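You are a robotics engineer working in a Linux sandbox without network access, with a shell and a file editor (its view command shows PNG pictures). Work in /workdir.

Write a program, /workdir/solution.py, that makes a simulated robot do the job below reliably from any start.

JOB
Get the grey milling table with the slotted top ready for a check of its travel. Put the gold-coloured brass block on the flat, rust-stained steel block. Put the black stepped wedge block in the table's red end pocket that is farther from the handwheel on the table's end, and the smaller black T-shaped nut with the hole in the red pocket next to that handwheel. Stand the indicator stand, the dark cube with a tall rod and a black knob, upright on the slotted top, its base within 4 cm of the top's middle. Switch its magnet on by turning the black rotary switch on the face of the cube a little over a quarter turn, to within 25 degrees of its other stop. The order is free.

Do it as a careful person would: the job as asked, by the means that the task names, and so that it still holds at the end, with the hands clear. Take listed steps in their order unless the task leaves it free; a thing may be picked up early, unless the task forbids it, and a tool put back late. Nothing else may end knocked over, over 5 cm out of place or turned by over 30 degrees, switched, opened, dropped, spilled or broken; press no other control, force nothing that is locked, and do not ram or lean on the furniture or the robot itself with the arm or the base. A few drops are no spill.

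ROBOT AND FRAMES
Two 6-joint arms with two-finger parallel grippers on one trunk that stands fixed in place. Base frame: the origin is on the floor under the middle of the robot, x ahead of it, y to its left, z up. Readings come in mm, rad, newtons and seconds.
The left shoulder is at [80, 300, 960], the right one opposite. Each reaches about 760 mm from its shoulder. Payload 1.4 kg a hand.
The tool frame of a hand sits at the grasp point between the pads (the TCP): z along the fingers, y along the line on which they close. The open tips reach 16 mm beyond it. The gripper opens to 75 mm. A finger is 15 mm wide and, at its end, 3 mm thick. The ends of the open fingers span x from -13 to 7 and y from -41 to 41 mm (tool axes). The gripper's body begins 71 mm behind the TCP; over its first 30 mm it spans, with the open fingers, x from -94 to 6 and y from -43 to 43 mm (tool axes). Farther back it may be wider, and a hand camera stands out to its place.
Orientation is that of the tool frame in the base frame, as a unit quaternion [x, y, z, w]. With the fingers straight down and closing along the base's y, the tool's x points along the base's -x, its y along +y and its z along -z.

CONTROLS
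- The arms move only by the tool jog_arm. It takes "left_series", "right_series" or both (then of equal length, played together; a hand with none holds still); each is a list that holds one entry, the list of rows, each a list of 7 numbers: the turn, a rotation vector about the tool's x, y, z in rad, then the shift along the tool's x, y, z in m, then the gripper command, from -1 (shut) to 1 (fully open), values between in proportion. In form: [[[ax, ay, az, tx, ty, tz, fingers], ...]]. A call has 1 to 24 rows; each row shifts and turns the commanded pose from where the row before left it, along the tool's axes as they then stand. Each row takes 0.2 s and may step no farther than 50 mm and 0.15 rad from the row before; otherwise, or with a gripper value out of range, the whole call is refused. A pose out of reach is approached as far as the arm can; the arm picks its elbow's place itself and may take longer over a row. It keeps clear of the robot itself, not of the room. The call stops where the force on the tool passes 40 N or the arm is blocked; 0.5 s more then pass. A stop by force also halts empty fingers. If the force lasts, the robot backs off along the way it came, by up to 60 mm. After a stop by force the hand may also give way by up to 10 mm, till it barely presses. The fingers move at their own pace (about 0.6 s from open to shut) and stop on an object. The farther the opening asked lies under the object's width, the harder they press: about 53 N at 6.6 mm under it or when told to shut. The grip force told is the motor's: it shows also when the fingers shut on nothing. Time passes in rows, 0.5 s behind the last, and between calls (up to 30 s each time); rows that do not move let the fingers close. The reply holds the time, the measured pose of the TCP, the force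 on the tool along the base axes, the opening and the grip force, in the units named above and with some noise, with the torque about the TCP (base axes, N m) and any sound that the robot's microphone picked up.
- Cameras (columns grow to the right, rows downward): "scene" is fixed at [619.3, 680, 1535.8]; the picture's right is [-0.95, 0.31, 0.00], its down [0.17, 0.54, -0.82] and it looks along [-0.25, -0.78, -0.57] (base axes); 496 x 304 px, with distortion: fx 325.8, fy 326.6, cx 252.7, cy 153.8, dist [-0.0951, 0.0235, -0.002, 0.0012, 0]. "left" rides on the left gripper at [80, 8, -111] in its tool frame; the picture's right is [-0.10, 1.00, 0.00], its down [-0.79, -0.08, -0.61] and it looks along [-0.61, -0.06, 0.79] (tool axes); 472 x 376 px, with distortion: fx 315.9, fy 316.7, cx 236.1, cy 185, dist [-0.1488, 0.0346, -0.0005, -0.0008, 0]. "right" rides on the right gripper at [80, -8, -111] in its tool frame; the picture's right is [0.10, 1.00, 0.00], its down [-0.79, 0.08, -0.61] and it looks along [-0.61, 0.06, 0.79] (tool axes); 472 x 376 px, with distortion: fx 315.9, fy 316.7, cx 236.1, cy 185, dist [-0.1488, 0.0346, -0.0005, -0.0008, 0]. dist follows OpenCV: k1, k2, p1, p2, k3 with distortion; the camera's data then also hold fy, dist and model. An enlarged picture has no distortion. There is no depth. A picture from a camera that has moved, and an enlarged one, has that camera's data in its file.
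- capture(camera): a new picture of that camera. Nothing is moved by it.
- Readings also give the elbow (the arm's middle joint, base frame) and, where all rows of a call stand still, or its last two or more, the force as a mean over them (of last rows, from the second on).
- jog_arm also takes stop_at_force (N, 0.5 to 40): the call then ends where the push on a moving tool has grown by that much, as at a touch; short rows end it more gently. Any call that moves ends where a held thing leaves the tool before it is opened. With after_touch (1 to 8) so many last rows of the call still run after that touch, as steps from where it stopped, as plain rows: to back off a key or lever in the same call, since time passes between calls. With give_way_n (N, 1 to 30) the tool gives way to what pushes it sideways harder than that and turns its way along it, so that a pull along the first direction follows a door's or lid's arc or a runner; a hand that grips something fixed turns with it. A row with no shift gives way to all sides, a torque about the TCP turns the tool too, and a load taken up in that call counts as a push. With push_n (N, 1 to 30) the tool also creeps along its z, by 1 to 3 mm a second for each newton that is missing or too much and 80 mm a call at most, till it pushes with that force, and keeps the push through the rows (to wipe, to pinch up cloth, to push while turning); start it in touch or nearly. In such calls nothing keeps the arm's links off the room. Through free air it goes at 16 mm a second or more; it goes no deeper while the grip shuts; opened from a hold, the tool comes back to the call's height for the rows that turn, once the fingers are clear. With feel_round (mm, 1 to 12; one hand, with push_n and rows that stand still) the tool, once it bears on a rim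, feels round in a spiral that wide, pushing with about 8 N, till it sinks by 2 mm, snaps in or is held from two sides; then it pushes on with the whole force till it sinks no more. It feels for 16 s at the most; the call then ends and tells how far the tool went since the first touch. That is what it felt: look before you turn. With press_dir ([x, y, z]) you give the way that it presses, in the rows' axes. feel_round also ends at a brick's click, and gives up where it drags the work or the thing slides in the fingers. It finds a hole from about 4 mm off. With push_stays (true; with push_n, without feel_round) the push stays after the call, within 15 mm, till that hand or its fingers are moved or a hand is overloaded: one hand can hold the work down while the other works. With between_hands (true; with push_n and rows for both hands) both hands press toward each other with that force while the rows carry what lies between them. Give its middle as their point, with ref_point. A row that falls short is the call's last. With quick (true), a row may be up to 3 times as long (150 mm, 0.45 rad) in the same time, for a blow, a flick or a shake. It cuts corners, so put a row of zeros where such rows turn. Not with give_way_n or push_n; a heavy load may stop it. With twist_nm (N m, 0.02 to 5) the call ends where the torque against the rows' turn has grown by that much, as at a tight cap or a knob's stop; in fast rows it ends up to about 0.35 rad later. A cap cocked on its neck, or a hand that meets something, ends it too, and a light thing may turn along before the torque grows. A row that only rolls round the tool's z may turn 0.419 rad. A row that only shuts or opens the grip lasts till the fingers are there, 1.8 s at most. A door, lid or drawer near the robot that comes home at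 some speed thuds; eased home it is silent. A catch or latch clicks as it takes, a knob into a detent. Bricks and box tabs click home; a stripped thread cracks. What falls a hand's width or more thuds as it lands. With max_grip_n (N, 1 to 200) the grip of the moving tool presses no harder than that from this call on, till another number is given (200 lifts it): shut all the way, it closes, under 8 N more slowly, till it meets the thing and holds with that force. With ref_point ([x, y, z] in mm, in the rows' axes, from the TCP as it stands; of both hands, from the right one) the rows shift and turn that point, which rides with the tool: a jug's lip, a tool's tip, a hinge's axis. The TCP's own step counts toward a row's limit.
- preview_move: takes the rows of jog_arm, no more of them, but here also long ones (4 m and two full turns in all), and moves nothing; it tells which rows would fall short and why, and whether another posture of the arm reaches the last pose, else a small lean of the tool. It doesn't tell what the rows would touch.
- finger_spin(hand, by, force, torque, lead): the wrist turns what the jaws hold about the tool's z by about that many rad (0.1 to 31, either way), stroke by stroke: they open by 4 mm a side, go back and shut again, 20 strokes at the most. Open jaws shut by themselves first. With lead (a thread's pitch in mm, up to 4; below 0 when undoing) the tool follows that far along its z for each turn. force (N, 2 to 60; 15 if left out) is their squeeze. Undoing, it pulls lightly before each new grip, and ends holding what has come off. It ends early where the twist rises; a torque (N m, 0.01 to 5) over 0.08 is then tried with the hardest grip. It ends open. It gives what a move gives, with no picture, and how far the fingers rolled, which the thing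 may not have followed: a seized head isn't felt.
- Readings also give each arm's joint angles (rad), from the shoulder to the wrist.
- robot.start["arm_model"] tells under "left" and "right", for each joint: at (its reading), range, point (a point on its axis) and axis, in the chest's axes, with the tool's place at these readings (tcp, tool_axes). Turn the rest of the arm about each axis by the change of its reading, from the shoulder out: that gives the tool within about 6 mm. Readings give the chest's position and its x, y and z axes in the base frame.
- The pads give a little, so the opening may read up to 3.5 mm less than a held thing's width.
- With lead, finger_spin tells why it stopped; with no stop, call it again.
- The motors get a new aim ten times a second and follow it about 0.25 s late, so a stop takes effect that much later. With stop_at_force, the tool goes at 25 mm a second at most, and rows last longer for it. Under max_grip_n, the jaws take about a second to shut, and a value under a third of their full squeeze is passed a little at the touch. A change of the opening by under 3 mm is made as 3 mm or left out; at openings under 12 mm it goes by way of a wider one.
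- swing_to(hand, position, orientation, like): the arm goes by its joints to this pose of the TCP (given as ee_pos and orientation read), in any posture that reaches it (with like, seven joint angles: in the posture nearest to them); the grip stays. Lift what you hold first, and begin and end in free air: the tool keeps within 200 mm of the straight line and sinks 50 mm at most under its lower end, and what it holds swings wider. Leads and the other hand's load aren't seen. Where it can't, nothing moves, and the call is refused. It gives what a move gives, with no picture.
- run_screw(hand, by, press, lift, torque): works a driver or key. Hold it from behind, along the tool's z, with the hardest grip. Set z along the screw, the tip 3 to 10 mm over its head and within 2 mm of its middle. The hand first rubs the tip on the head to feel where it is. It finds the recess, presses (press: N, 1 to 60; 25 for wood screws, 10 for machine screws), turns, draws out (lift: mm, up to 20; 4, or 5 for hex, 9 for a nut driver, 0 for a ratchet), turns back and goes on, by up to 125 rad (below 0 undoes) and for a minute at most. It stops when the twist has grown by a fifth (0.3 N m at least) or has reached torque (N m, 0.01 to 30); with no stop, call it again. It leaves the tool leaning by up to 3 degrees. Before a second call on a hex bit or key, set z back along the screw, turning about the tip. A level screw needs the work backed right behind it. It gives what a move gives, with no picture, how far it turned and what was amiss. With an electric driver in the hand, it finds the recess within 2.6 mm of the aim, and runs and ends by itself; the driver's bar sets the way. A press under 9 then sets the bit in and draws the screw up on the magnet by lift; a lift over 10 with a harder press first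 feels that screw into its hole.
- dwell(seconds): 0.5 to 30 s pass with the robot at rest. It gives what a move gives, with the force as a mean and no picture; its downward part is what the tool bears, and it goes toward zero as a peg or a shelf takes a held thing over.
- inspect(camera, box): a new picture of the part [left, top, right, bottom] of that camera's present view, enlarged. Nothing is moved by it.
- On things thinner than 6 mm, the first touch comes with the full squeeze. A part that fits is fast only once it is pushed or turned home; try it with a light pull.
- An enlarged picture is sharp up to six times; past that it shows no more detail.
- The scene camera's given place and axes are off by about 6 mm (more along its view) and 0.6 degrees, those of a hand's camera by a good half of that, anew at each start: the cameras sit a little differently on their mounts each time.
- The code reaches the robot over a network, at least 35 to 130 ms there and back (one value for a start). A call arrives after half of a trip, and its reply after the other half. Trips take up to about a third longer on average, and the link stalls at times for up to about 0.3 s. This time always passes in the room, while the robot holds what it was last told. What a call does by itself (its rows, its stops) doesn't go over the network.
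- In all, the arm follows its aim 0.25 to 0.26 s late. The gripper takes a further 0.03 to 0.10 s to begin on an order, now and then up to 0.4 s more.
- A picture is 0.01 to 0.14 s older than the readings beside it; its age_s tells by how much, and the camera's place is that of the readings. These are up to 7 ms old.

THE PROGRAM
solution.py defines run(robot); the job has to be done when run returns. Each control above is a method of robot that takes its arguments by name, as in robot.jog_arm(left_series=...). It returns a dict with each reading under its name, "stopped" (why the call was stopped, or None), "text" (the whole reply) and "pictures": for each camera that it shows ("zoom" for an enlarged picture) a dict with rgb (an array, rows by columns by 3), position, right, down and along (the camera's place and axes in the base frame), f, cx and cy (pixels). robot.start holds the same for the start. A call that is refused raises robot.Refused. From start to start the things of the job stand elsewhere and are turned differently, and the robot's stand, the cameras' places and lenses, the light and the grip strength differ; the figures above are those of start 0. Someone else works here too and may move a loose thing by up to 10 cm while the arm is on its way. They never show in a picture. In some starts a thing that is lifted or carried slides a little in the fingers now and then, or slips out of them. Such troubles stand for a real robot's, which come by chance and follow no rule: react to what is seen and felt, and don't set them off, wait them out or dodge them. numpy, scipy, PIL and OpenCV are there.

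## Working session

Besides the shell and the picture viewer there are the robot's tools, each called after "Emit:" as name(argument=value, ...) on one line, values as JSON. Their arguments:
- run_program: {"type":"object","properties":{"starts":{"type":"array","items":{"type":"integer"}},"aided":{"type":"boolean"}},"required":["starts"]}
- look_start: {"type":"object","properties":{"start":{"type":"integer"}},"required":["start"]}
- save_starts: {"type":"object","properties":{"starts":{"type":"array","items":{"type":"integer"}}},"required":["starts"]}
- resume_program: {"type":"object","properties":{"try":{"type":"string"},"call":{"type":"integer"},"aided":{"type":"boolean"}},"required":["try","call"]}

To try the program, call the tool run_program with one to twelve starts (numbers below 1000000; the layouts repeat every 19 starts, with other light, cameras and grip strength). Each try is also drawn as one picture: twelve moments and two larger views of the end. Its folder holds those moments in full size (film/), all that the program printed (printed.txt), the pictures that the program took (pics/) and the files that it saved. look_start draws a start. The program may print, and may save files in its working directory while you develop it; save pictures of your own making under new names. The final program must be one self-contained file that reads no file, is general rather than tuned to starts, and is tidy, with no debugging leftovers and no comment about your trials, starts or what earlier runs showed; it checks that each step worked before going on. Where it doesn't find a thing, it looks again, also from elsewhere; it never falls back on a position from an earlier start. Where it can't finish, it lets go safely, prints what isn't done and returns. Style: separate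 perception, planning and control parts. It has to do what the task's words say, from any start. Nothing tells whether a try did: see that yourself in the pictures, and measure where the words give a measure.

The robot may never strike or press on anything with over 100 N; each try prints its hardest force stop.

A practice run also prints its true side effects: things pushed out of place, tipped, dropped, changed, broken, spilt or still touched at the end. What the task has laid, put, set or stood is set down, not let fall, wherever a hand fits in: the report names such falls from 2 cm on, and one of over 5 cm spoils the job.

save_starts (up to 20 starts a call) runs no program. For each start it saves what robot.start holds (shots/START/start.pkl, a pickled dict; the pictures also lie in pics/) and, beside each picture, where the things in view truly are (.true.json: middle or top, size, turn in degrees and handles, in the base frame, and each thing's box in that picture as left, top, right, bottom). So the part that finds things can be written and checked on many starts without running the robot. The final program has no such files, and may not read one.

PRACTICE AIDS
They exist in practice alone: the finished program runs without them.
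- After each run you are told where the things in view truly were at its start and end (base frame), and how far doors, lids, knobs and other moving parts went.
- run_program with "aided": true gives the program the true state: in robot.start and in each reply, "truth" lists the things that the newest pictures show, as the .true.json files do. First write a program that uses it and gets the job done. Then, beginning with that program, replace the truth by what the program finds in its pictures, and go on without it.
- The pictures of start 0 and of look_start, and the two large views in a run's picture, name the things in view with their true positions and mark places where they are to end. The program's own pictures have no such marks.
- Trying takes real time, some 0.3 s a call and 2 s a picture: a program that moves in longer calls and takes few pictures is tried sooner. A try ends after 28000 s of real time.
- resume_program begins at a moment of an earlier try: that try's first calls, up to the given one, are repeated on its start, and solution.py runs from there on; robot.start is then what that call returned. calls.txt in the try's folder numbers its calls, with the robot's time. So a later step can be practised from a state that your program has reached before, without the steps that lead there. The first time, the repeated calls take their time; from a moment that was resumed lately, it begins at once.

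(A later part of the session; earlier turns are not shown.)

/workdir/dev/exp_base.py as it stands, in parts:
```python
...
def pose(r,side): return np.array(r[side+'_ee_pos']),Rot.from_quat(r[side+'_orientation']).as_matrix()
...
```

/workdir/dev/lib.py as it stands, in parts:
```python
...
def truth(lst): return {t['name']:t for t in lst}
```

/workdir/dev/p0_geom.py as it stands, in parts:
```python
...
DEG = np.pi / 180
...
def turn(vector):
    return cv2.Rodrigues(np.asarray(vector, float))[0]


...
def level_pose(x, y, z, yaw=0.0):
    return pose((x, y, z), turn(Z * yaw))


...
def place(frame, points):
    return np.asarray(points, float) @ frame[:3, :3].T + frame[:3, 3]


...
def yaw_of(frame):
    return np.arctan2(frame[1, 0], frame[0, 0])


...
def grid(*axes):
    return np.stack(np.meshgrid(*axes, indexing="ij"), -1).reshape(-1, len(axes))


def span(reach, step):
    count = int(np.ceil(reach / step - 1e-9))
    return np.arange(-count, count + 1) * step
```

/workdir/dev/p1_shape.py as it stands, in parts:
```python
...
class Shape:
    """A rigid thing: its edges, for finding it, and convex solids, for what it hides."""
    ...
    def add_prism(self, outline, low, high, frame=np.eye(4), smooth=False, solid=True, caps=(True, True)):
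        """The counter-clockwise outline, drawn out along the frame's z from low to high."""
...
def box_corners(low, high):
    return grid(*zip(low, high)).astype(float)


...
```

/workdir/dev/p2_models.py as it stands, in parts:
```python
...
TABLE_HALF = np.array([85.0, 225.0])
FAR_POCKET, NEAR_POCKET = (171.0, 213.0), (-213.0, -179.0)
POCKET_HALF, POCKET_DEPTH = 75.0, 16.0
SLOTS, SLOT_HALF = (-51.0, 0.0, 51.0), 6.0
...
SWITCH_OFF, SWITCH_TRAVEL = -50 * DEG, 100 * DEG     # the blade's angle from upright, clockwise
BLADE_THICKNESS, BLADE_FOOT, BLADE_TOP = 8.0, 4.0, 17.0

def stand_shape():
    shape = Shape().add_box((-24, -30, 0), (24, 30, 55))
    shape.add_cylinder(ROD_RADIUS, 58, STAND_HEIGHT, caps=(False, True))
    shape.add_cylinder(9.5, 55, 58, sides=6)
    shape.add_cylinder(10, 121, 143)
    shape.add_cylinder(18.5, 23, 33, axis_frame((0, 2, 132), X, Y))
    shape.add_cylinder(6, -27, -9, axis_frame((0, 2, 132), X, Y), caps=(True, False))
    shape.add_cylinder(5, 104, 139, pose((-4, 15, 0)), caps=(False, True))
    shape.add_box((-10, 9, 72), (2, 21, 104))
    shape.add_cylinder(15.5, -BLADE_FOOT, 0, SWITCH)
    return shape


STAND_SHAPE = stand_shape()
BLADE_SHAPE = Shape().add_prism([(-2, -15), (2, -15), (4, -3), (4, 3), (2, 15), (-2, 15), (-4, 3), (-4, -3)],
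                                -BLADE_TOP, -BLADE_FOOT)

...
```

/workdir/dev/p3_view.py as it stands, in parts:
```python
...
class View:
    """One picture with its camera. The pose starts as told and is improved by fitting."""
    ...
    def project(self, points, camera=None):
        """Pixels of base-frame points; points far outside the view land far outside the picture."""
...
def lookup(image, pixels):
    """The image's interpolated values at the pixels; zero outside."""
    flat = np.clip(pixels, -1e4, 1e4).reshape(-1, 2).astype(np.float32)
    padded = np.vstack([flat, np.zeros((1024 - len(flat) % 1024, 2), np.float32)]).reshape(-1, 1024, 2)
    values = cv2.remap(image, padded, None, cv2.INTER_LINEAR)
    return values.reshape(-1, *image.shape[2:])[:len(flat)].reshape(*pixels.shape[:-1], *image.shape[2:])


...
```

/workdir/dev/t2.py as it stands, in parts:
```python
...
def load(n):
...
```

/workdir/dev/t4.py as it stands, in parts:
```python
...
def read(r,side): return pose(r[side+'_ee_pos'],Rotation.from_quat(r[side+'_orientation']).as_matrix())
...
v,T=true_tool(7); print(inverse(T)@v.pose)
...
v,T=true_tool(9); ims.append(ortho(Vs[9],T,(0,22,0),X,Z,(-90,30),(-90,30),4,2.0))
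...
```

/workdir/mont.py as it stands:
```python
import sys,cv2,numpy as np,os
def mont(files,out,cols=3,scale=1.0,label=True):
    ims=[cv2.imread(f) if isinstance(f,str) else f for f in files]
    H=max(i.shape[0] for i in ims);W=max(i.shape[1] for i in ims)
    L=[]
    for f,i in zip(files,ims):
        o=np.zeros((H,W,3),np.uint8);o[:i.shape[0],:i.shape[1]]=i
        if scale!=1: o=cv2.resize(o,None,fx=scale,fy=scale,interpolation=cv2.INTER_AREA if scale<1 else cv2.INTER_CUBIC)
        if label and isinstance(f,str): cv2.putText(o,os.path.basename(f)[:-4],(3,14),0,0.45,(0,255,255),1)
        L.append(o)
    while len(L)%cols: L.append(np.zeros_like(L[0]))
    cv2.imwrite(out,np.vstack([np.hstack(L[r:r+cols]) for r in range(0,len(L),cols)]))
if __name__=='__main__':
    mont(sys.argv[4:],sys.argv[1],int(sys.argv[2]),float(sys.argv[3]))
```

```bash
cd /workdir; cat dev/p5_arm.py dev/x_base.py dev/lib.py dev/mk.sh
```

```text
# ---------------------------------------------------------------- planning: the arm

JOINTS = [0, 1, 3, 4, 5, 6]     # the third of the seven readings belongs to no joint
STRAIGHT = np.array([0, 0, np.pi / 2, 0, np.pi / 2, 0])    # upper arm up, the rest pointing ahead


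def rotate_about(axis, angles):
    cross = np.cross(np.eye(3), axis)
    return (np.eye(3) + np.sin(angles)[..., None, None] * cross
            + (1 - np.cos(angles))[..., None, None] * (cross @ cross))


class Arm:
    """Kinematics of one arm. All methods take single values or stacks of them."""

    def __init__(self, start, side):
        self.side = side
        model = start["arm_model"][side]
        chest = pose(start["chest position"], np.transpose(start["chest axes"]))
        self.limits = np.array(model["range"])[JOINTS]
        self.at = np.array(model["at"])[JOINTS]
        self.points = place(chest, np.array(model["point"])[JOINTS])
        self.axes = unit(np.array(model["axis"])[JOINTS] @ chest[:3, :3].T)
        self.tool = chest @ pose(model["tcp"], Rotation.from_matrix(np.transpose(model["tool_axes"])).as_matrix())
        self.tool, self.points, self.axes = self.chain(STRAIGHT)
        self.at = STRAIGHT
        self.base = self.points[0]
        self.wrist = np.array([self.points[4, 0], *self.points[5, 1:]])
        self.wrist_in_tool = place(inverse(self.tool), self.wrist)
        self.senses = np.sign([self.axes[0, 2], 1, 1, 1, self.axes[4, 2], self.axes[5, 0]])

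    def chain(self, joints):
        """The tool's pose, and each joint's point and axis."""
        joints = np.asarray(joints, float)
        rotation = np.broadcast_to(np.eye(3), (*joints.shape[:-1], 3, 3))
        offset = np.zeros((*joints.shape[:-1], 3))
        points, axes = [], []
        for i, (point, axis) in enumerate(zip(self.points, self.axes)):
            points.append(rotation @ point + offset)
            axes.append(rotation @ axis)
            rotation = rotation @ rotate_about(axis, joints[..., i] - self.at[i])
            offset = points[-1] - rotation @ point
        tool = np.zeros((*joints.shape[:-1], 4, 4))
        tool[..., :3, :3] = rotation @ self.tool[:3, :3]
        tool[..., :3, 3] = rotation @ self.tool[:3, 3] + offset
        tool[..., 3, 3] = 1
        return tool, np.stack(points, -2), np.stack(axes, -2)

    def forward(self, joints):
        return self.chain(joints)[0]

    def solve(self, tool):
        """Elbow-up joint angles for the pose, and the room (rad) left to the nearest joint limit."""
        x_axis, z_axis = tool[..., :3, 0], tool[..., :3, 2]
        wrist = tool[..., :3, :3] @ self.wrist_in_tool + tool[..., :3, 3] - self.base
        swing = np.arctan2(wrist[..., 1], wrist[..., 0])
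        outward = np.stack([np.cos(swing), np.sin(swing), 0 * swing], -1)
        pitch = np.arctan2(-z_axis[..., 2], (z_axis * outward).sum(-1))
        bend = np.arcsin(np.clip((z_axis * np.cross(Z, outward)).sum(-1), -1, 1))
        below = -np.sin(pitch)[..., None] * outward - np.cos(pitch)[..., None] * Z
        roll = np.arctan2((np.cross(below, x_axis) * z_axis).sum(-1), (below * x_axis).sum(-1))
        shoulder, elbow, knuckle = ((point - self.base) @ [1, 0, 1j] for point in self.points[1:4])
        goal = ((wrist * outward).sum(-1) + 1j * wrist[..., 2] - shoulder
                - (self.wrist[0] - self.points[3, 0]) * np.exp(-1j * pitch))
        upper, fore = elbow - shoulder, knuckle - elbow
        cosine = (abs(goal) ** 2 - abs(upper) ** 2 - abs(fore) ** 2) / (2 * abs(upper) * abs(fore))
        flex = np.arccos(np.clip(cosine, -1, 1))
        lean = np.angle(upper) - np.angle(goal / (abs(upper) + abs(fore) * np.exp(-1j * flex)))
        fold = flex - np.angle(upper / fore)
        joints = STRAIGHT + self.senses * np.stack([swing, wrap(lean), fold, pitch - wrap(lean) - fold, bend, roll], -1)
        room = np.minimum(joints - self.limits[:, 0], self.limits[:, 1] - joints).min(-1)
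        return joints, np.minimum(room, np.where(cosine < 1, 0.5 * (flex - 0.15), 1 - cosine))


def tool_axes(heading, tilt, roll=0.0):
    """The fingers lean by tilt from straight down toward the heading; the camera trails them."""
    return turn(Z * heading) @ turn(-Y * tilt) @ np.diag([-1.0, 1.0, -1.0]) @ turn(Z * roll)


# ---------------------------------------------------------------- planning: clearance

def finger_balls():
    """Balls (x, y from the pad, z, radius) that fill a finger."""
    balls, z = [], 14.5
    while z > -58:
        low, high, thick = (np.interp(-z, -FINGER_CUTS[:, 0], FINGER_CUTS[:, i]) for i in (1, 2, 3))
        radius = thick / 2
        count = int((high - low - thick) / max(1.5 * radius, 5)) + 2
        balls += [(x, radius, z, radius) for x in np.linspace(low + radius, high - radius, count)]
        z -= max(1.3 * radius, 4)
    return np.array([*balls, *[(x, 16, -62, 12) for x in (-78, -58, -38, -18, 0)]])


FINGER_BALLS = finger_balls()
BODY_BALLS = np.array([*[(x, y, -82, 14) for x, y in grid(np.linspace(-82, -6, 5), (-31, -10, 10, 31))],
                       *[(-44, 0, z, 32) for z in (-110, -135, -160)], (-82, 0, -108, 20),
                       *[(x, 0, -120, 9) for x in np.arange(-5, 70, 12)], (86, 0, -120, 25)])


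def hand_balls(opening):
    fingers = FINGER_BALLS + [0, opening / 2, 0, 0]
    return np.vstack([fingers, fingers * [1, -1, 1, 1], BODY_BALLS])


def arm_balls(arm, joints):
    """Balls round the forearm and the wrist motors, in the base frame."""
    _, points, axes = arm.chain(joints)
    motor = axes[..., 4, :] * arm.senses[4]
    centres = [points[..., 2, :] + part * (points[..., 3, :] - points[..., 2, :]) for part in np.linspace(0, 1, 7)]
    centres += [points[..., 4, :] + reach * motor for reach in (-35, 0, 25)]
    centres.append((points[..., 3, :] + points[..., 4, :]) / 2)
    return np.stack(centres, -2), np.array([45.0] * 7 + [38.0] * 4)


@dataclass
class Block:
    """A box that is in the way."""
    frame: np.ndarray
    low: tuple
    high: tuple
    margin: float = 0.0

    def distance(self, points):
        beyond = (np.abs(place(inverse(self.frame), points) - np.add(self.low, self.high) / 2)
                  - np.subtract(self.high, self.low) / 2)
        outside = np.sqrt(np.square(np.maximum(beyond, 0)).sum(-1))
        return outside + np.minimum(beyond.max(-1), 0) - self.margin


def clearance(arm, joints, balls, blocks):
    """The least gap between the blocks and the arm with these tool-frame balls, for each posture."""
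    tool = arm.forward(joints)
    links, link_radii = arm_balls(arm, joints)
    centres = np.concatenate([balls[:, :3] @ np.swapaxes(tool[..., :3, :3], -1, -2) + tool[..., None, :3, 3],
                              links], -2)
    radii = np.r_[balls[:, 3], link_radii]
    return np.min([(block.distance(centres) - radii).min(-1) for block in blocks], 0)


def furniture(table):
    """The milling table with its wheels and screws, and the bench under it."""
    bench = -TABLE_HEIGHT
    return [Block(table, (-85, -225, bench), (85, 225, 0)),
            Block(table, (-150, -215, bench - 60), (900, 1200, bench), 3),
            Block(table, (-135, -130, bench), (135, 135, -42), 4),
            Block(table, (-115, -60, bench), (-80, 65, -17), 6),
            Block(table, (-185, -45, -112), (-110, 60, -22), 8),
            Block(table, (-240, 20, -95), (-170, 55, -62), 8),
            Block(table, (-55, -245, -50), (55, -220, -3), 3),
            Block(table, (-45, -300, -68), (45, -262, 22), 8),
            Block(table, (0, -360, -65), (35, -290, -35), 8)]


import pickle
np.set_printoptions(precision=2,suppress=True,linewidth=170)
def read(r,side): return pose(r[side+'_ee_pos'],Rotation.from_quat(r[side+'_orientation']).as_matrix())
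def rows_for(T0,path,g):
    rows=[]
    for T in path:
        d=inverse(T0)@T; rows.append([*map(float,turn_vector(d)),*map(float,d[:3,3]/1000),g]); T0=T
    return rows
class Mover:
    def __init__(s,robot,side):
        s.robot=robot;s.side=side;s.arm=Arm(robot.start,side);s.T=read(robot.start,side);s.g=1
    def play(s,path,**k):
        for i in range(0,len(path),24):
            r=s.robot.jog_arm(**{s.side+'_series':[rows_for(s.T,path[i:i+24],s.g)]},**k); s.T=path[i:i+24][-1]
            if r['stopped']: print('STOP',r['stopped']); s.T=read(r,s.side); break
        s.r=r; return r
    def line(s,T,step=35,ang=0.12,**k):
        d=difference(T,s.T); n=int(max(1,np.ceil(np.linalg.norm(d[:3])/step),np.ceil(np.linalg.norm(d[3:])/ang)))
        return s.play([nudged(s.T,d*(i+1)/n) for i in range(n)],**k)
    def joint(s,T):
        q0=s.arm.solve(s.T)[0];q1=s.arm.solve(T)[0]; n=int(np.ceil(np.abs(q1-q0).sum()/0.13))+1
        P=list(s.arm.forward(np.linspace(q0,q1,n+1)[1:]))
        return s.play(P[:-1]+[T])
def table_of(th): return pose((np.array(th['left red pocket']['top'])+th['right red pocket']['top'])/2+[0,2,16])
def zoom(robot,P,h):
    v=View(robot.start['pictures']['scene']); cx,cy=v.project(np.array([P]))[0]; w=h*496/304
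    cx=min(max(cx,w),496-w);cy=min(max(cy,h),304-h)
    return robot.inspect(camera='scene',box=[int(cx-w),int(cy-h),int(cx+w),int(cy+h)])['pictures']['zoom']
import glob,os,pickle,sys,json
D=os.path.dirname(os.path.abspath(__file__))
for f in sorted(glob.glob(D+'/p[0-9]*_*.py')): exec(compile(open(f).read(),f,'exec'))
sys.path.insert(0,D+'/..')
from mont import mont
np.set_printoptions(precision=2,suppress=True,linewidth=180)
def draw(view,items,scale=1,gain=1.0):
    im=cv2.resize(np.clip(view.rgb[...,::-1]*gain,0,255).astype(np.uint8),None,fx=scale,fy=scale,interpolation=cv2.INTER_CUBIC)
    for k,(shape,frame) in enumerate(items):
        o=outline_of(view,shape,frame,max(0.5,5/scale/view.scale(frame[:3,3])))
        for p in view.project(place(frame,o.points)):
            x,y=((p+0.5)*scale-0.5).round().astype(int)
            if 0<=x<im.shape[1] and 0<=y<im.shape[0]: im[y,x]=[(0,255,0),(255,255,0),(0,255,255),(255,0,255)][k%4]
    return im
def truth(lst): return {t['name']:t for t in lst}
#!/bin/bash
cd /workdir/dev; cat p[0-5]_*.py x_base.py $1 > ../solution.py
```

```bash
cd /workdir/dev; for f in t2.py t5.py t6.py t7.py t8.py t9.py e2.py e3.py; do echo "#### $f"; cat $f; done; ls ../runs ../runs/006_start19 | head -50; ls ../shots/0 ../shots/0/pics; cat ../shots/0/pics/*scene*.true.json | head -c 2500
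```

```text
#### t2.py
from lib import *
from t1 import truth
NAMES={'brass block':(BRASS_SHAPE,977),'step block':(WEDGE_SHAPE,977),'T-slot nut':(NUT_SHAPE,977),'steel block':(STEEL_SHAPE,880),'magnetic indicator stand':(STAND_SHAPE,880)}
def tpose(th,n): t=th[n]; return level_pose(*t['centre'][:2],NAMES[n][1],t['yaw']*DEG)
def load(n):
    L=pickle.load(open(f'../runs/005_start{n}/log.pkl','rb')); d=pickle.load(open(f'../runs/005_start{n}/cam.pkl','rb'))
    th=truth(L['start']['truth']); c=(np.array(th['left red pocket']['top'])+th['right red pocket']['top'])/2+[0,2,16]
    V={k:View(p) for k,p in L.items() if k!='start'}
    told=V['table0'].told; cam=lambda p:nudged(told,p[:6])
    T=[Target(V[k],TABLE_RIMS,lambda p:pose(c),cam,'rim',0.05) for k in ('table0','table1','table2','pocketL','pocketR')]
    f=fit_edges(T,np.r_[20,20,20,.05,.05,.05],d)
    for v in V.values(): v.pose=cam(f.parameters)
    return V,th,pose(c),f
def crop(im,v,X,scale,h):
    c=(v.project(np.array([X]))[0]*scale).astype(int); im=cv2.copyMakeBorder(im,h,h,h,h,0); return im[c[1]:c[1]+2*h,c[0]:c[0]+2*h]
if __name__=='__main__':
    ims=[]
    for name in ('step block','T-slot nut','brass block'):
      for n in (9,15,16,12,14):
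        V,th,table,f=load(n); v=V[name]
        if name=='step block': print(f.parameters,np.round(f.support,2))
        F=tpose(th,name); im=draw(v,[(NAMES[name][0],F)],3,1.6)
        ims.append(crop(im,v,th[name]['centre'],3,150))
    mont(ims,'../v/a.png',5)
#### t5.py
from lib import *
s=pickle.load(open('../shots/0/start.pkl','rb'))
rng=np.random.default_rng(0)
for side in ('left','right'):
    a=Arm(s,side); q=rng.uniform(a.limits[:,0],a.limits[:,1],(2000,6)); q[:,0]*=0.4; q[:,1]=np.abs(q[:,1])*0.7;q[:,2]*=0.6
    T=a.forward(q); q2,room=a.solve(T); e=np.abs(q2-q).max(1)
    T2=a.forward(q2); ok=room>0
    print(side,ok.mean(),np.percentile(e[ok],[50,90,99]),np.percentile(np.linalg.norm((T2-T)[ok,:3,3],axis=1),[50,99]),a.wrist_in_tool,a.senses)
print(len(hand_balls(75)))
#### t6.py
from lib import *
def read(r,side): return pose(r[side+'_ee_pos'],Rotation.from_quat(r[side+'_orientation']).as_matrix())
def table_of(th): return pose((np.array(th['left red pocket']['top'])+th['right red pocket']['top'])/2+[0,2,16])
CUTS=np.array([[16, -7.5, 3.5, 3.0], [-8, -25, 6, 7.0], [-58, -62, 10, 26.0]])
def fingers(opening,cuts=CUTS):
    s=Shape()
    for side in (-1,1):
        s.add_loft([[(lo,side*opening/2,z),(hi,side*opening/2,z),(hi,side*(opening/2+t),z),(lo,side*(opening/2+t),z)] for z,lo,hi,t in cuts])
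    return s
BODY=Shape().add_solid(box_corners((-94,-64,-100),(10,64,-58)))
def aim(v,table,R=7):
    w=grid(span(R,0.6),span(R,0.6),span(R,1.5))*DEG; Rs=Rotation.from_rotvec(w).as_matrix()
    o=outline_of(v,TABLE_RIMS,table,8.0); P=place(inverse(v.told),place(table,o.points))
    sc=sweep(v,o,place(v.told,P@Rs),'rim',0.05,2.0)
    return np.r_[0,0,0,v.told[:3,:3]@w[sc.argmax()]]
if __name__=='__main__':
  for n in (19,15):
    s,log=pickle.load(open(f'../runs/006_start{n}/log.pkl','rb')); th=truth(s['truth']); table=table_of(th); out=[]; ims=[]
    F=fingers(75)
    for side,T,r,p in log:
        v=View(p); Tr=read(r,side); v.blockers=[(F,Tr),(BODY,Tr)]; d=aim(v,table)
        mount=inverse(Tr)@v.told
        v.blockers=[(F,nudged(v.told,d)@inverse(mount)),(BODY,nudged(v.told,d)@inverse(mount))]
        f=fit_edges([Target(v,TABLE_RIMS,lambda p:table,lambda p:nudged(v.told,p),'rim',0.05),Target(v,TABLE_BORDER,lambda p:table,lambda p:nudged(v.told,p),'any',0.05)],np.r_[12,12,12,.1,.1,.1],d,(16,12,8,5,3,2))
        e=difference(v.pose@inverse(mount),Tr); sd=np.sqrt(np.diag(f.covariance))
        if n==19: print(side[0],e[:3].round(1),(e[3:]/DEG).round(1),'sd',sd[:3].round(1),(sd[3:]/DEG).round(1),np.round(f.support,2),'cmd',difference(Tr,T)[:3].round(0))
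        out.append(dict(side=side,cmd=T,r=r,told=v.told,cam=v.pose,cov=f.covariance,sup=f.support[0],mount=mount))
        ims.append(draw(v,[(TABLE_RIMS,table),(TABLE_BORDER,table)]))
    pickle.dump((s,out),open(f'cal{n}.pkl','wb'))
#### t7.py
from t6 import *
def gravity(arm,q):
    T,P,A=arm.chain(q)
    coms=[(P[1]+P[2])/2,(P[2]+P[3])/2,(P[3]+P[4])/2,P[4],place(T,[-44,0,-110])]
    ms=[1.4,1.0,0.45,0.4,0.7]; tau=np.zeros(6)
    for j in range(1,6):
        for k in range(j-1,5): tau[j]+=A[j]@np.cross(coms[k]-P[j],[0,0,-9.81*ms[k]])/1000
    return tau
def design(arm,o,parts):
    q=np.array(o['r'][o['side']+'_joint angles'])[JOINTS]; T,P,A=arm.chain(q); c=o['told'][:3,3]
    J=np.vstack([np.cross(A,c-P).T,A.T]); cols=[];sd=[]
    R=T[:3,:3]; tau=gravity(arm,q)
    if 'off' in parts: cols.append(J); sd+=[2*DEG]*6
    if 'mount' in parts: M=np.zeros((6,6)); M[:3,:3]=R; M[3:,3:]=R; cols.append(M); sd+=[3]*3+[0.3*DEG]*3
    if 'baset' in parts: cols.append(np.eye(6)[:,:3]); sd+=[15]*3
    if 'baser' in parts: cols.append(np.vstack([np.cross(np.eye(3),c-[450,0,1000]).T,np.eye(3)])); sd+=[2*DEG]*3
    if 'grav' in parts: cols.append((J*tau)[:,1:]); sd+=[0.3*DEG,0.3*DEG,1*DEG,1*DEG,1*DEG]
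    if 'sign' in parts: cols.append((J*np.tanh(tau/0.1))[:,1:]); sd+=[0.5*DEG]*5
    if 'gain' in parts: cols.append(J*(q-[0,0.4,1.2,0.8,1.57,0])); sd+=[0.02]*6
    if 'sin' in parts: cols.append(J*np.sin(q)); cols.append(J*np.cos(q)); sd+=[1*DEG]*12
    if 'back' in parts:
        qc=arm.solve(o['cmd'])[0]; cols.append(J*np.tanh((qc-q)/0.002)); sd+=[0.3*DEG]*6
    return np.hstack(cols),np.array(sd)
def fitm(arm,obs,parts,show=False):
    D=[design(arm,o,parts) for o in obs]; sd=D[0][1]; ys=[difference(o['cam'],o['told']) for o in obs]
    Ws=[np.linalg.inv(o['cov']/4+np.diag(np.r_[[.3]*3,[.05*DEG]*3]**2)) for o in obs]; w=np.ones(len(obs))
    for it in range(5):
        H=np.diag(1/sd**2)+sum(k*A.T@W@A for (A,_),W,k in zip(D,Ws,w)); b=sum(k*A.T@W@y for (A,_),W,y,k in zip(D,Ws,ys,w)); x=np.linalg.solve(H,b)
        res=np.array([y-A@x for (A,_),y in zip(D,ys)]); chi=np.array([r@W@r for r,W in zip(res,Ws)]); w=1/(1+(chi/np.median(chi)/3)**2)
    if show: print('   ',np.where(sd<1,x/DEG,x).round(2))
    return np.median(chi),np.median(np.abs(res[:,:3]),0),np.median(np.abs(res[:,3:]),0)/DEG
if __name__=='__main__':
  for n in (19,15):
    s,out=pickle.load(open(f'cal{n}.pkl','rb'))
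    for side in ('left','right'):
        arm=Arm(s,side); obs=[o for o in out if o['side']==side and o['sup']>0.58]; print(n,side,len(obs))
        for parts in (['off','mount'],['off','mount','baset'],['off','mount','baset','baser'],['off','mount','grav'],['off','mount','sign'],['off','mount','gain'],['off','mount','back'],['off','mount','grav','sign'],['off','mount','baset','baser','grav','sign'],['off','mount','baset','baser','grav','sign','gain','back']):
            c,a,b=fitm(arm,obs,parts,len(parts)==8 and n==19); print('  %.1f'%c,a,b,' '.join(parts[2:]))
#### t8.py
from t6 import *
from t2 import crop
ZS=np.array([15.5,6,-10,-25,-45.])
def fing(opening,c):
    s=fingers(opening,c); z,lo,hi,t=c[0]
    for side in (-1,1):
        s.add_edge((lo,side*opening/2,z),(hi,side*opening/2,z),Z,-side*Y)
        s.add_edge((hi,side*opening/2,z),(hi,side*(opening/2+t),z),Z,X)
    return s
cuts=np.c_[ZS,[np.interp(-z,-CUTS[:,0],CUTS[:,1]) for z in ZS],[np.interp(-z,-CUTS[:,0],CUTS[:,2]) for z in ZS],[np.interp(-z,-CUTS[:,0],CUTS[:,3]) for z in ZS]]
cuts[:,1:]=np.array([[-5.8,-14.8,-26,-35,-50],[5,5.2,6.4,8,10],[2.8,4.8,6.3,11,16]]).T
items=[]
for n in range(19):
    s=pickle.load(open(f'../shots/{n}/start.pkl','rb'))
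    for side in ('left','right'):
        v=View(s['pictures'][side]); items.append([v,inverse(read(s,side))@v.told,np.zeros(6),side])
print(np.mean([i[1][:3,3] for i in items[::2]],0),np.std([i[1][:3,3] for i in items[::2]],0),np.mean([i[1][:3,3] for i in items[1::2]],0))
PLATE=Shape().add_solid(box_corners((-94,-64,-100),(12,64,-60)))
for it in range(7):
    F=fing(75,cuts); rows=[];rhs=[];wts=[]; H=np.eye(15)*1e-1; b=np.zeros(15)
    for item in items:
        v,M,d,side=item[:4]; v.blockers=[(PLATE,np.eye(4))]
        if it<3:
            v.pose=M; o=outline_of(v,F,np.eye(4),1.5); sh=grid(*[span(8,1.0)]*3)
            sc=sweep(v,o,o.points-sh[:,None],'any',0.03,1.5)-0.0005*(sh**2).sum(1); d=np.r_[sh[sc.argmax()],0,0,0]
        t=Target(v,F,lambda p:np.eye(4),lambda p:nudged(M,p),'any',0.03)
        f=fit_edges([t],np.r_[2.5,2.5,2.5,.005,.005,.005],d,(5,4,3,2)); item[2]=d=f.parameters; item.append(f.support[0]); del item[4:-1]
        P,N,found,w=match_edges(t,d,5 if it<3 else 3); e=((v.project(P)-found)*N).sum(1)
        W=np.stack([np.interp(-P[:,2],-ZS,np.eye(5)[k]) for k in range(5)],1)
        islo=np.abs(P[:,0]-W@cuts[:,1])<.01; ishi=np.abs(P[:,0]-W@cuts[:,2])<.01; isout=np.abs(np.abs(P[:,1])-37.5-W@cuts[:,3])<.01
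        gx=((v.project(P+X)-v.project(P))*N).sum(1); gy=((v.project(P+Y)-v.project(P))*N).sum(1)*np.sign(P[:,1])
        Js=np.hstack([W*(gx*islo)[:,None],W*(gx*ishi)[:,None],W*(gy*isout)[:,None]])
        sd=np.r_[2.5,2.5,2.5,.005,.005,.005]
        Jc=np.stack([((v.project(P,nudged(M,d+np.eye(6)[k]*sd[k]*1e-3))-v.project(P))*N).sum(1)/sd[k]/1e-3 for k in range(6)],1)
        w=w/(1+(e/(3 if it<2 else 1.2))**2)**2/2.25
        Hcc=Jc.T@(Jc*w[:,None])+np.diag(1/sd**2); Hsc=Js.T@(Jc*w[:,None]); bc=Jc.T@(w*e)+d/sd**2
        H+=Js.T@(Js*w[:,None])-Hsc@np.linalg.solve(Hcc,Hsc.T); b+=Js.T@(w*e)-Hsc@np.linalg.solve(Hcc,bc)
    cuts[:,1:]-=np.linalg.solve(H,b).reshape(3,5).T
    D=np.array([i[2] for i in items]); print(cuts[:,1:].T.ravel().round(1),np.mean([i[4] for i in items]).round(2)); 
for k in (0,1): print(D[k::2,:3].mean(0),D[k::2,:3].std(0),D[k::2,3:].mean(0)/DEG,D[k::2,3:].std(0)/DEG)
print(np.round([i[4] for i in items],2))
F=fing(75,cuts)
print(cuts.round(1).tolist())
for n in (19,15):
  s,log=pickle.load(open(f'../runs/006_start{n}/log.pkl','rb'))
  for side in ('left','right'):
    D=[]
    for sd,T,r,p in [l for l in log if l[0]==side][:10]:
        v=View(p); M=inverse(read(r,side))@v.told; v.pose=M; v.blockers=[(PLATE,np.eye(4))]; o=outline_of(v,F,np.eye(4),1.5); sh=grid(*[span(8,1.0)]*3)
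        sc=sweep(v,o,o.points-sh[:,None],'any',0.03,1.5)-0.0005*(sh**2).sum(1); d=np.r_[sh[sc.argmax()],0,0,0]
        f=fit_edges([Target(v,F,lambda p:np.eye(4),lambda p:nudged(M,p),'any',0.03)],np.r_[2.5,2.5,2.5,.005,.005,.005],d,(5,4,3,2)); D.append(np.r_[v.pose[:3,3],f.parameters[3:]/DEG,f.support,M[:3,3]])
    print(n,side,np.mean(D,0),np.std(D,0))
mont([draw(i[0],[(F,np.eye(4))],2,1.5)[240:640,0:944] for i in (items[0],items[3])],'../v/a.png',1)
#### t9.py
from t3 import *
def fitstand(vs,F):
    fr=lambda p:nudged(F,np.r_[p[:3],0,0,p[3]])
    f=fit_edges([Target(v,STAND_SHAPE,fr,lambda p,v=v:v.pose,'any',0.012) for v in vs],np.r_[3,3,3,.03],None,(6,4,3,3)); print(f.parameters,np.round(f.support,2)); return fr(f.parameters)
ims=[];ims2=[]
for n in (9,15,12,14):
    V,th,table,f=load(n); F=fitstand([V['standlo'],V['standhi']],tpose(th,'magnetic indicator stand'))
    v=V['standlo']; im=draw(v,[(STAND_SHAPE,F),(BLADE_SHAPE,blade_pose(F,0))],3,2.0); ims.append(crop(im,v,place(F,[0,-38,26]),3,150))
    v=V['standhi']; im=draw(v,[(STAND_SHAPE,F)],1.5,2.0); ims2.append(crop(im,v,F[:3,3]+[0,0,115],1.5,150))
def loadpic(f):
    p=json.load(open(f+'.json')); p['rgb']=cv2.imread(f+'.png')[...,::-1]; return View(p)
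v=loadpic('../runs/003_start4/pics/005_zoom'); F=level_pose(453,121,880,-102*DEG)
o=outline_of(v,STAND_SHAPE,F,2); sh=np.c_[grid(span(25,1),span(25,1)),np.zeros(51*51)]; F=shifted(F,sh[sweep(v,o,place(F,o.points)+sh[:,None],'any',.012,1).argmax()])
F=fitstand([v],F); ims2.append(crop(draw(v,[(STAND_SHAPE,F)],3,2.0),v,F[:3,3]+[0,0,115],3,150))
v=loadpic('../runs/003_start4/pics/006_zoom'); ims.append(crop(draw(v,[(STAND_SHAPE,F),(BLADE_SHAPE,blade_pose(F,0))],3,2.0),v,place(F,[0,-38,26]),3,150))
mont(ims+ims2,'../v/a.png',5)
#### e2.py
def run(robot):
    s=robot.start; log={'start':s}
    th={t['name']:t for t in s['truth']}
    c=np.array(th['slotted table top']['top'])
    def z(name,X,h):
        log[name]=zoom(robot,X,h)['pictures']['zoom']
    for i,dy in enumerate((-150,0,150)): z('table%d'%i,c+[0,dy,0],40)
    z('tableall',c+[-40,-40,-20],85)
    z('pocketL',c+[0,194,0],25.4); z('pocketR',c+[0,-194,0],25.4)
    for n in ['brass block','steel block','step block','T-slot nut']:
        if n in th: z(n,th[n]['centre'],25.4)
    X=np.array(th['magnetic indicator stand']['centre'])
    z('stand',X,45); z('standlo',X+[0,0,-70],25.4); z('standhi',X+[0,0,40],25.4)
    z('bench0',c+[-50,330,-70],60); z('bench1',c+[80,400,-40],60)
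    pickle.dump(log,open('log.pkl','wb'))
#### e3.py
def run(robot):
    s=robot.start; th={t['name']:t for t in s['truth']}; table=table_of(th); log=[]
    st=th['magnetic indicator stand']
    blocks=furniture(table)+[Block(table,(-85,-200,0),(85,200,32)),Block(level_pose(*st['centre'][:2],880),(-45,-45,0),(45,45,225),20)]
    rng=np.random.default_rng(1); balls=hand_balls(75)
    M={k:Mover(robot,k) for k in ('left','right')}
    park={k:pose((270,y,1060),tool_axes(np.sign(y)*0.3,25*DEG)) for k,y in (('left',380),('right',-380))}
    for k,m in M.items():
        m.line(pose((m.T[0,3]-25,m.T[1,3],1000),tool_axes(0,15*DEG))); m.joint(park[k])
    for side,m in M.items():
        v=View(s['pictures'][side]); mount=inverse(read(s,side))@v.told; done=0
        while done<22:
            T=pose(table[:3,3]+rng.uniform((-220,-250,50),(80,260,190)),tool_axes(rng.uniform(-80,80)*DEG,rng.uniform(10,70)*DEG,rng.uniform(-80,80)*DEG))
            q,room=m.arm.solve(T)
            if room<0.08: continue
            v.pose=T@mount
            ends=np.array([place(table,[(x,y,0) for x in np.linspace(-70,70,8)]) for y in (-196,192)])
            pix=v.project(ends); ok=v.contains(pix,25)&(pix[...,1]<150)
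            if ok.sum(1).max()<7: continue
            pix=v.project(place(table,np.c_[grid((-51,0,51),np.linspace(-170,170,10)),np.zeros(30)]))
            if (v.contains(pix,10)&(pix[:,1]<200)).sum()<12: continue
            if clearance(m.arm,np.linspace(m.arm.solve(m.T)[0],q,25),balls,blocks).min()<22: continue
            r=m.joint(T); c=robot.capture(camera=side); log.append((side,T,r,c['pictures'][side])); done+=1
        for k in range(200):
            via=shifted(park[side],rng.uniform(-1,1,3)*[100,200,100]*(k>0)); qs=[m.arm.solve(t) for t in (m.T,via,park[side])]
            if qs[1][1]>0.05 and min(clearance(m.arm,np.linspace(a[0],b[0],25),balls,blocks).min() for a,b in zip(qs,qs[1:]))>20: break
        m.joint(via); m.joint(park[side])
    pickle.dump((s,log),open('log.pkl','wb'))
../runs:
002_start4
002_start9
003_start4
004_start0
005_start12
005_start14
005_start15
005_start16
005_start9
006_start15
006_start19

../runs/006_start19:
calls.txt
film
film.png
log.pkl
pics
printed.txt
solution.py
../shots/0:
pics
start.pkl

../shots/0/pics:
000_left.json
000_left.png
000_left.true.json
000_right.json
000_right.png
000_right.true.json
000_scene.json
000_scene.png
000_scene.true.json
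{"time_s": 0.0, "things": [{"name": "brass block", "centre": [500.0, -30.0, 990.0], "size": [25.0, 50.0, 25.0], "yaw": -90.0, "tilt": 0, "foot_top_z": [977.0, 1002.0], "box": [200, 162, 221, 178]}, {"name": "steel block", "centre": [430.0, 170.0, 890.0], "size": [70.0, 50.0, 20.0], "yaw": -90.0, "tilt": 0, "foot_top_z": [880.0, 900.0], "box": [244, 228, 272, 259]}, {"name": "step block", "centre": [500.0, -130.0, 992.0], "size": [32.0, 25.0, 30.0], "yaw": -88.0, "tilt": 0, "foot_top_z": [977.0, 1007.0], "box": [198, 146, 209, 157]}, {"name": "left red pocket", "top": [529.0, 70.0, 961.0], "size": [32.0, 140.0], "yaw": -90.0}, {"name": "T-slot nut", "centre": [500.0, -220.0, 984.0], "size": [22.0, 18.0, 14.0], "yaw": -90.0, "tilt": 0, "foot_top_z": [977.0, 991.0], "box": [196, 133, 203, 141]}, {"name": "right red pocket", "top": [528.0, -318.0, 961.0], "size": [32.0, 140.0], "yaw": -90.0}, {"name": "magnetic indicator stand", "centre": [550.0, 230.0, 992.0], "size": [48.0, 60.0, 225.0], "yaw": -90.0, "tilt": 0, "foot_top_z": [880.0, 1105.0], "box": [199, 205, 231, 290]}, {"name": "slotted table top", "top": [529.0, -128.0, 977.0], "size": [340.0, 160.0], "yaw": -90.0}, {"name": "magnet switch", "centre": [514.0, 229.0, 906.0], "handles": [[511.0, 230.0, 906.0]], "moves": "turns", "axis": [1.0, 0.0, 0.0], "pivot": [520.0, 230.0, 906.0], "now": 0.0, "shut_open": [0.0, 100.0], "box": [228, 262, 235, 272]}, {"name": "right wing screw", "centre": [427.0, -166.0, 946.0], "handles": [[422.0, -166.0, 946.0]], "moves": "turns", "axis": [1.0, 0.0, 0.0], "pivot": [443.0, -166.0, 946.0], "now": 0.0, "shut_open": [0.0, 180.0], "box": [223, 148, 229, 155]}, {"name": "front handwheel", "centre": [361.0, -114.0, 911.0], "handles": [[315.0, -84.0, 898.0]], "moves": "turns", "axis": [1.0,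 0.0, 0.0], "pivot": [388.0, -114.0, 911.0], "now": -1.4, "shut_open": [0.0, 360.0], "box": [241, 154, 257, 178]}, {"name": "front handwheel grip", "centre": [318.0, -84.0, 898.0], "moves": "turns", "axis": [-1.0, 0.0, 0.0], "pivot": [351.0, -84.0, 898.0], "now": -0.3, "shut_open": [0.0, 360.0], "box": [256, 169, 276, 176]}, {"name": "end handwheel", "centre": [528.0, -403.0, 954.0], "handles": [[546.0, -450.0, 927.0]], "moves": "turns", "axis": [0.0, 1.0, 0.0], "pivot": [528.0, -376.0, 954.0], "now": 0.4, "shut_open": [0.0, 360.0], "box": [172, 109, 193, 121]}, {"name": "left wing screw", "centre": [427.0, -75.0, 946.0], "handles": [[422.0, -75.0, 946.0]], "moves": "turns", "axis": [1.0, 0.
```

```bash
cd /workdir; python3 mont.py v/all.png 4 1 shots/{0,1,2,3,4,5,6,7,8,9,10,11,12,13,14,15,16,17,18}/pics/000_scene.png; ls v | head -50
```

```text
a.png
all.png
b.png
m0.png
m1.png
```

View /workdir/v/all.png

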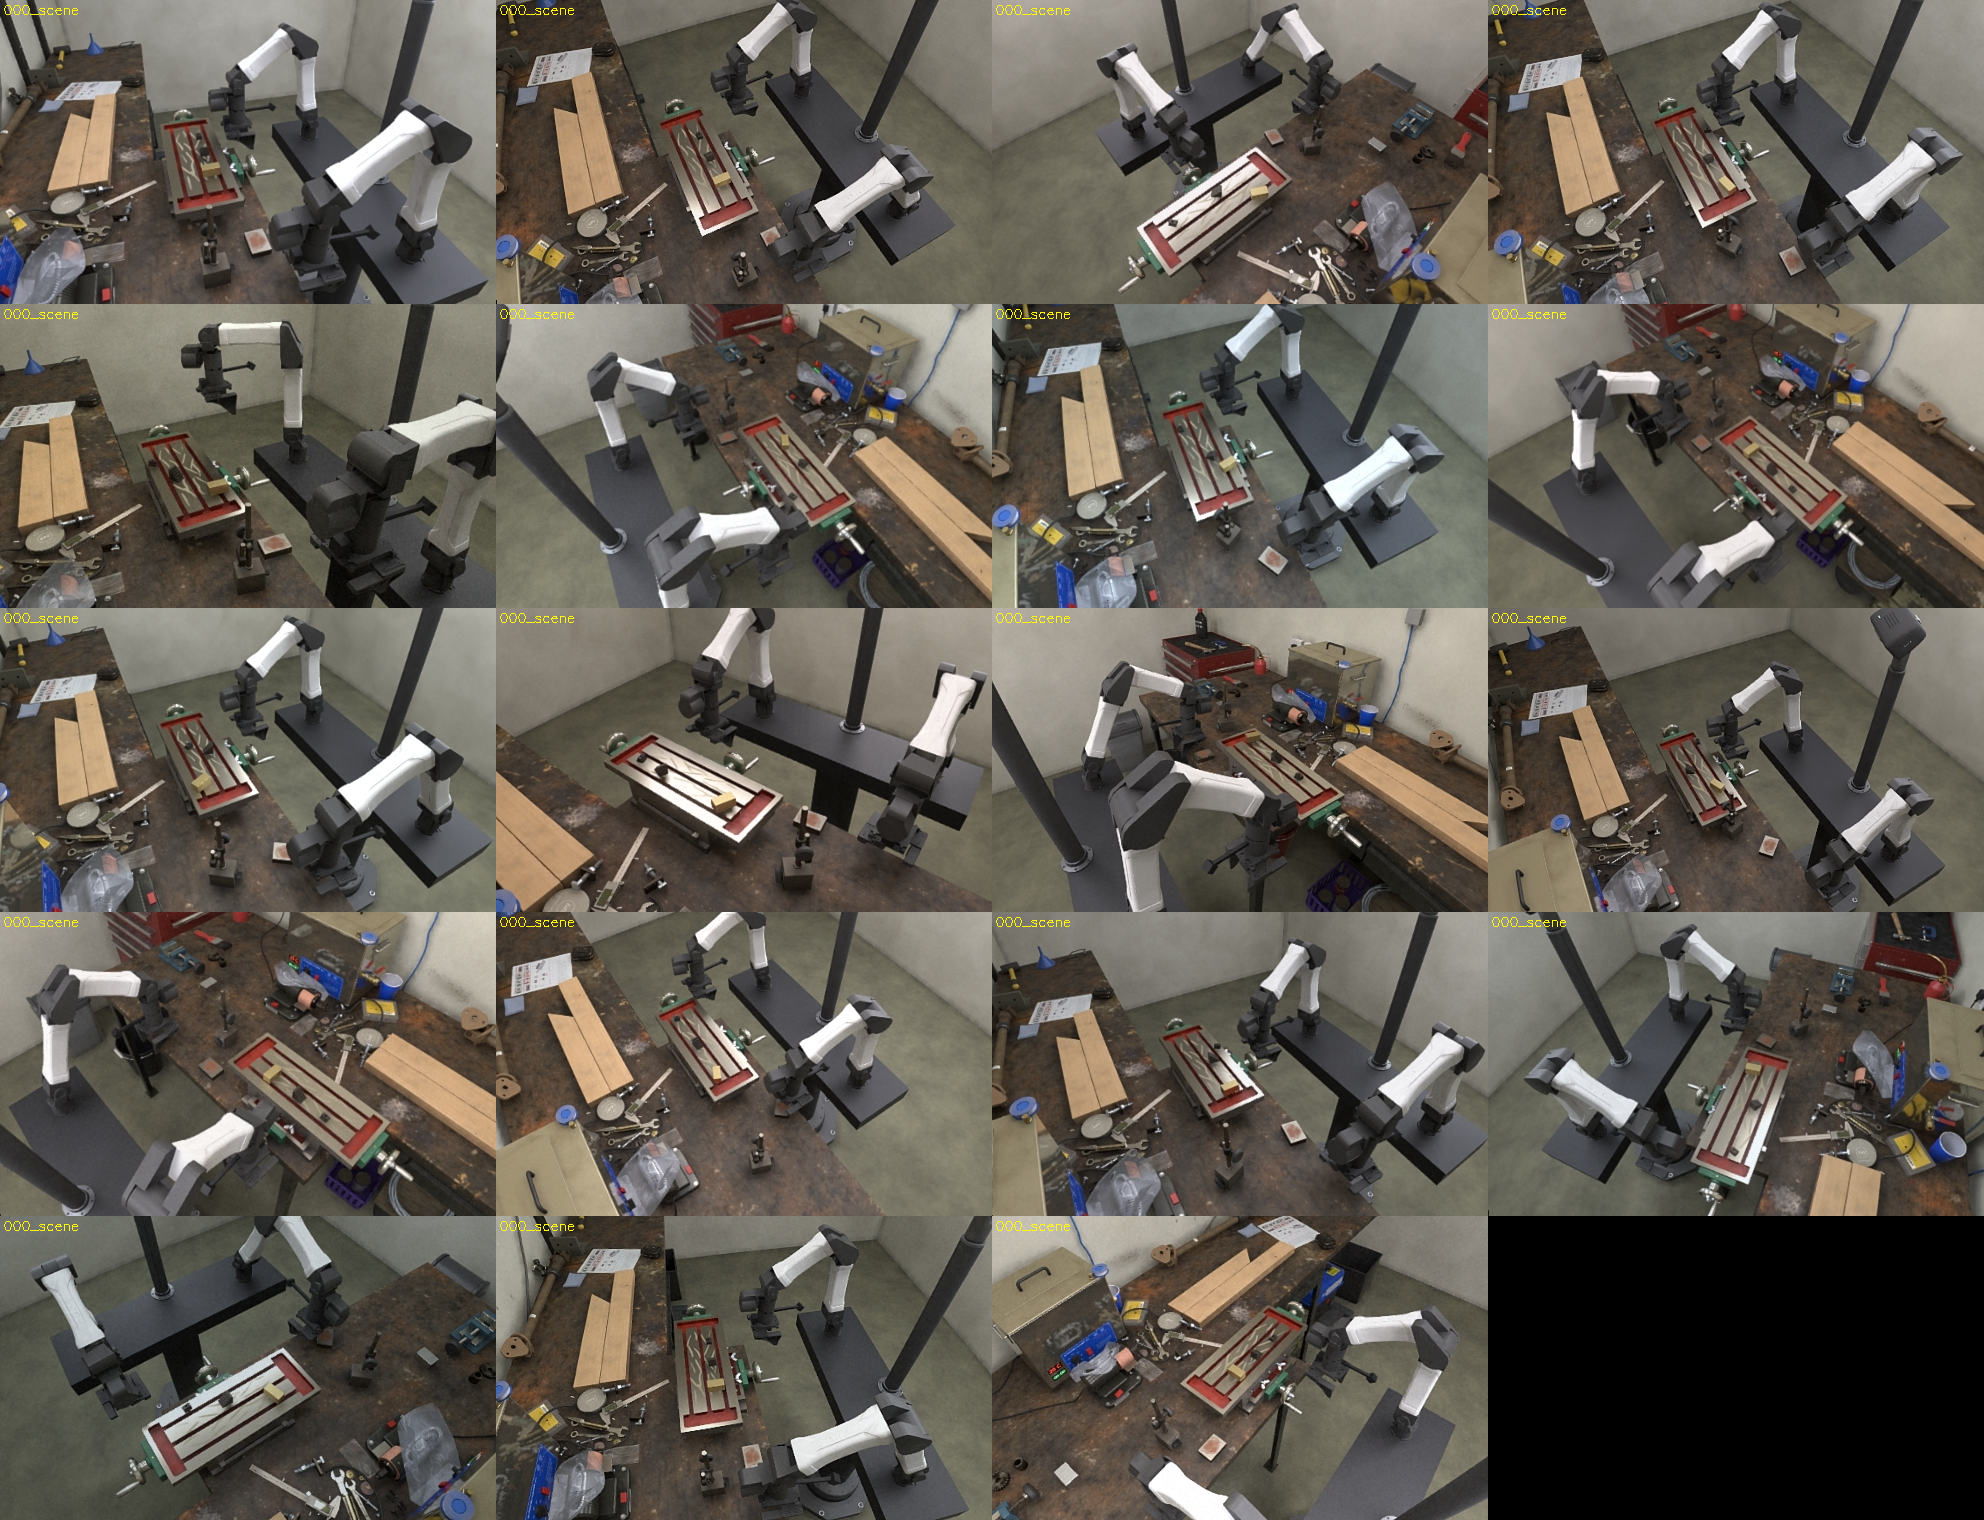

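```bash
cd /workdir/dev; mkdir -p old; mv t1.py t3.py t4.py t5.py t7.py e1.py e2.py e3.py exp_base.py kin.py rect.py old/; mv p5_arm.py p6_arm.py
sed -i 's/BLADE_THICKNESS, BLADE_FOOT, BLADE_TOP = 8.0, 4.0, 17.0/BLADE_THICKNESS, BLADE_FOOT, BLADE_TOP = 8.0, 4.0, 14.0/; s/shape.add_cylinder(5, 104, 139, pose((-4, 15, 0))/shape.add_cylinder(5, 104, 143, pose((-4, 14.5, 0))/' p2_models.py
python3 - <<'E'
s=open('p2_models.py').read()
s=s.replace("""Shape().add_prism([(-2, -15), (2, -15), (4, -3), (4, 3), (2, 15), (-2, 15), (-4, 3), (-4, -3)],
                                -BLADE_TOP, -BLADE_FOOT)""","""Shape().add_prism([(-2.5, -16), (2.5, -16), (4, 0), (2.5, 16), (-2.5, 16), (-4, 0)],
                                -BLADE_TOP, -BLADE_FOOT)""")
open('p2_models.py','w').write(s)
E
cat > p5_find.py <<'E'


# ---------------------------------------------------------------- perception: finding the table

def redness(rgb):
    red, green, blue = np.moveaxis(rgb.astype(np.float32), -1, 0)
    return np.clip((red - np.maximum(green, blue) - np.abs(green - blue)) / (red + 20), 0, 0.45)


def table_pattern(points):
    """1 on the red slots and pockets, 0 on the rest of the top, not a number beside it."""
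    x, y = points[..., 0], points[..., 1]
    pockets = (np.abs(x) < POCKET_HALF) & (np.abs(y) > FAR_POCKET[0] + 4) & (np.abs(y) < FAR_POCKET[1])
    slots = (np.abs(x[..., None] - SLOTS).min(-1) < SLOT_HALF) & (np.abs(y) < FAR_POCKET[1])
    return np.where((np.abs(x) < TABLE_HALF[0]) & (np.abs(y) < TABLE_HALF[1]), pockets + 0.5 * (slots & ~pockets), np.nan)


def guess_table(view):
    """The level pose within reach at which the picture shows the table's red pattern best."""
    cell, red = 4.0, redness(view.smooth)
    ahead, across, near = np.arange(150, 950, cell), span(750, cell), span(240, cell)
    best = (-np.inf, None)
    for height in np.arange(760, 1160, 20):
        floor = np.c_[grid(ahead, across), np.full(len(ahead) * len(across), height)]
        plan = lookup(red, view.project(floor)).reshape(len(ahead), -1)
        for yaw in np.arange(-90, 90, 3) * DEG:
            pattern = table_pattern(grid(near, near) @ turn(Z * yaw)[:2, :2]).reshape(len(near), -1)
            pattern = np.nan_to_num(pattern - np.nanmean(pattern)).astype(np.float32)
            response = cv2.filter2D(plan, -1, pattern / np.linalg.norm(pattern), borderType=cv2.BORDER_CONSTANT)
            if response.max() > best[0]:
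                best = (response.max(), level_pose(*floor[response.argmax()], yaw))
    return best[1]
E
cat > u1.py <<'E'
from lib import *
import time
def table_of(th): return pose((np.array(th['left red pocket']['top'])+th['right red pocket']['top'])/2+[0,2,16])
for n in range(19):
    s=pickle.load(open(f'../shots/{n}/start.pkl','rb')); th=truth(json.load(open(f'../shots/{n}/pics/000_scene.true.json'))['things'])
    v=View(s['pictures']['scene']); t=time.time(); T=guess_table(v); c=np.array(th['slotted table top']['top'])+[0,6,0]
    cor=box_corners((-85,-225,0),(85,225,0))
    print(n,T[:3,3]-c,round(yaw_of(T)/DEG),np.abs(v.project(place(T,cor))-v.project(cor+c)).max().round(1),round(time.time()-t,1))
E
python3 u1.py
```

```text
Still running in the background as job /tmp/bash_jobs.1000/36e2643f2c0a (pid 1784).
```

```bash
kill -- -$(cat /tmp/bash_jobs.1000/36e2643f2c0a/pid); cat /tmp/bash_jobs.1000/36e2643f2c0a/stdout; cd /workdir/dev; python3 - <<'E'
from lib import *
import time
print(cv2.getNumThreads())
s=pickle.load(open(f'../shots/0/start.pkl','rb'));v=View(s['pictures']['scene'])
cell, red = 4.0, redness(v.smooth)
ahead, across, near = np.arange(150, 950, cell), span(750, cell), span(240, cell)
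t=time.time()
floor = np.c_[grid(ahead, across), np.full(len(ahead) * len(across), 977)]
plan = lookup(red, v.project(floor)).reshape(len(ahead), -1); print(time.time()-t);t=time.time()
pattern = table_pattern(grid(near, near) @ turn(Z * 0.1)[:2, :2]).reshape(len(near), -1); print(time.time()-t);t=time.time()
pattern = np.nan_to_num(pattern - np.nanmean(pattern)).astype(np.float32)
for i in range(3):
    response = cv2.filter2D(plan, -1, pattern / np.linalg.norm(pattern), borderType=cv2.BORDER_CONSTANT); print(time.time()-t);t=time.time()
E
uptime; ps aux --sort=-%cpu | head -5
```

```text
2
0.021883249282836914
0.0030527114868164062
0.027788877487182617
0.02779984474182129
0.027215957641601562
 09:57:07 up 52 min,  0 users,  load average: 1.24, 1.02, 0.63
USER       PID %CPU %MEM    VSZ   RSS TTY      STAT START   TIME COMMAND
agent     1793  105  0.0      0     0 ?        Z    09:47  10:28 [python3.13] <defunct>
root      1796  0.3  0.0      0     0 ?        I    09:47   0:01 [kdamond.0]
root         1  0.2  0.2  61704 11152 ?        S<Ll 09:04   0:08 /process_api --firecracker-init --addr 0.0.0.0:2024 --max-ws-buffer-size 32768 --block-local-connections --log-vsock-port 5002 --control-vsock-port 5001 --listen-vsock-port 2024 --tcp-readiness-only --auth-required
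```

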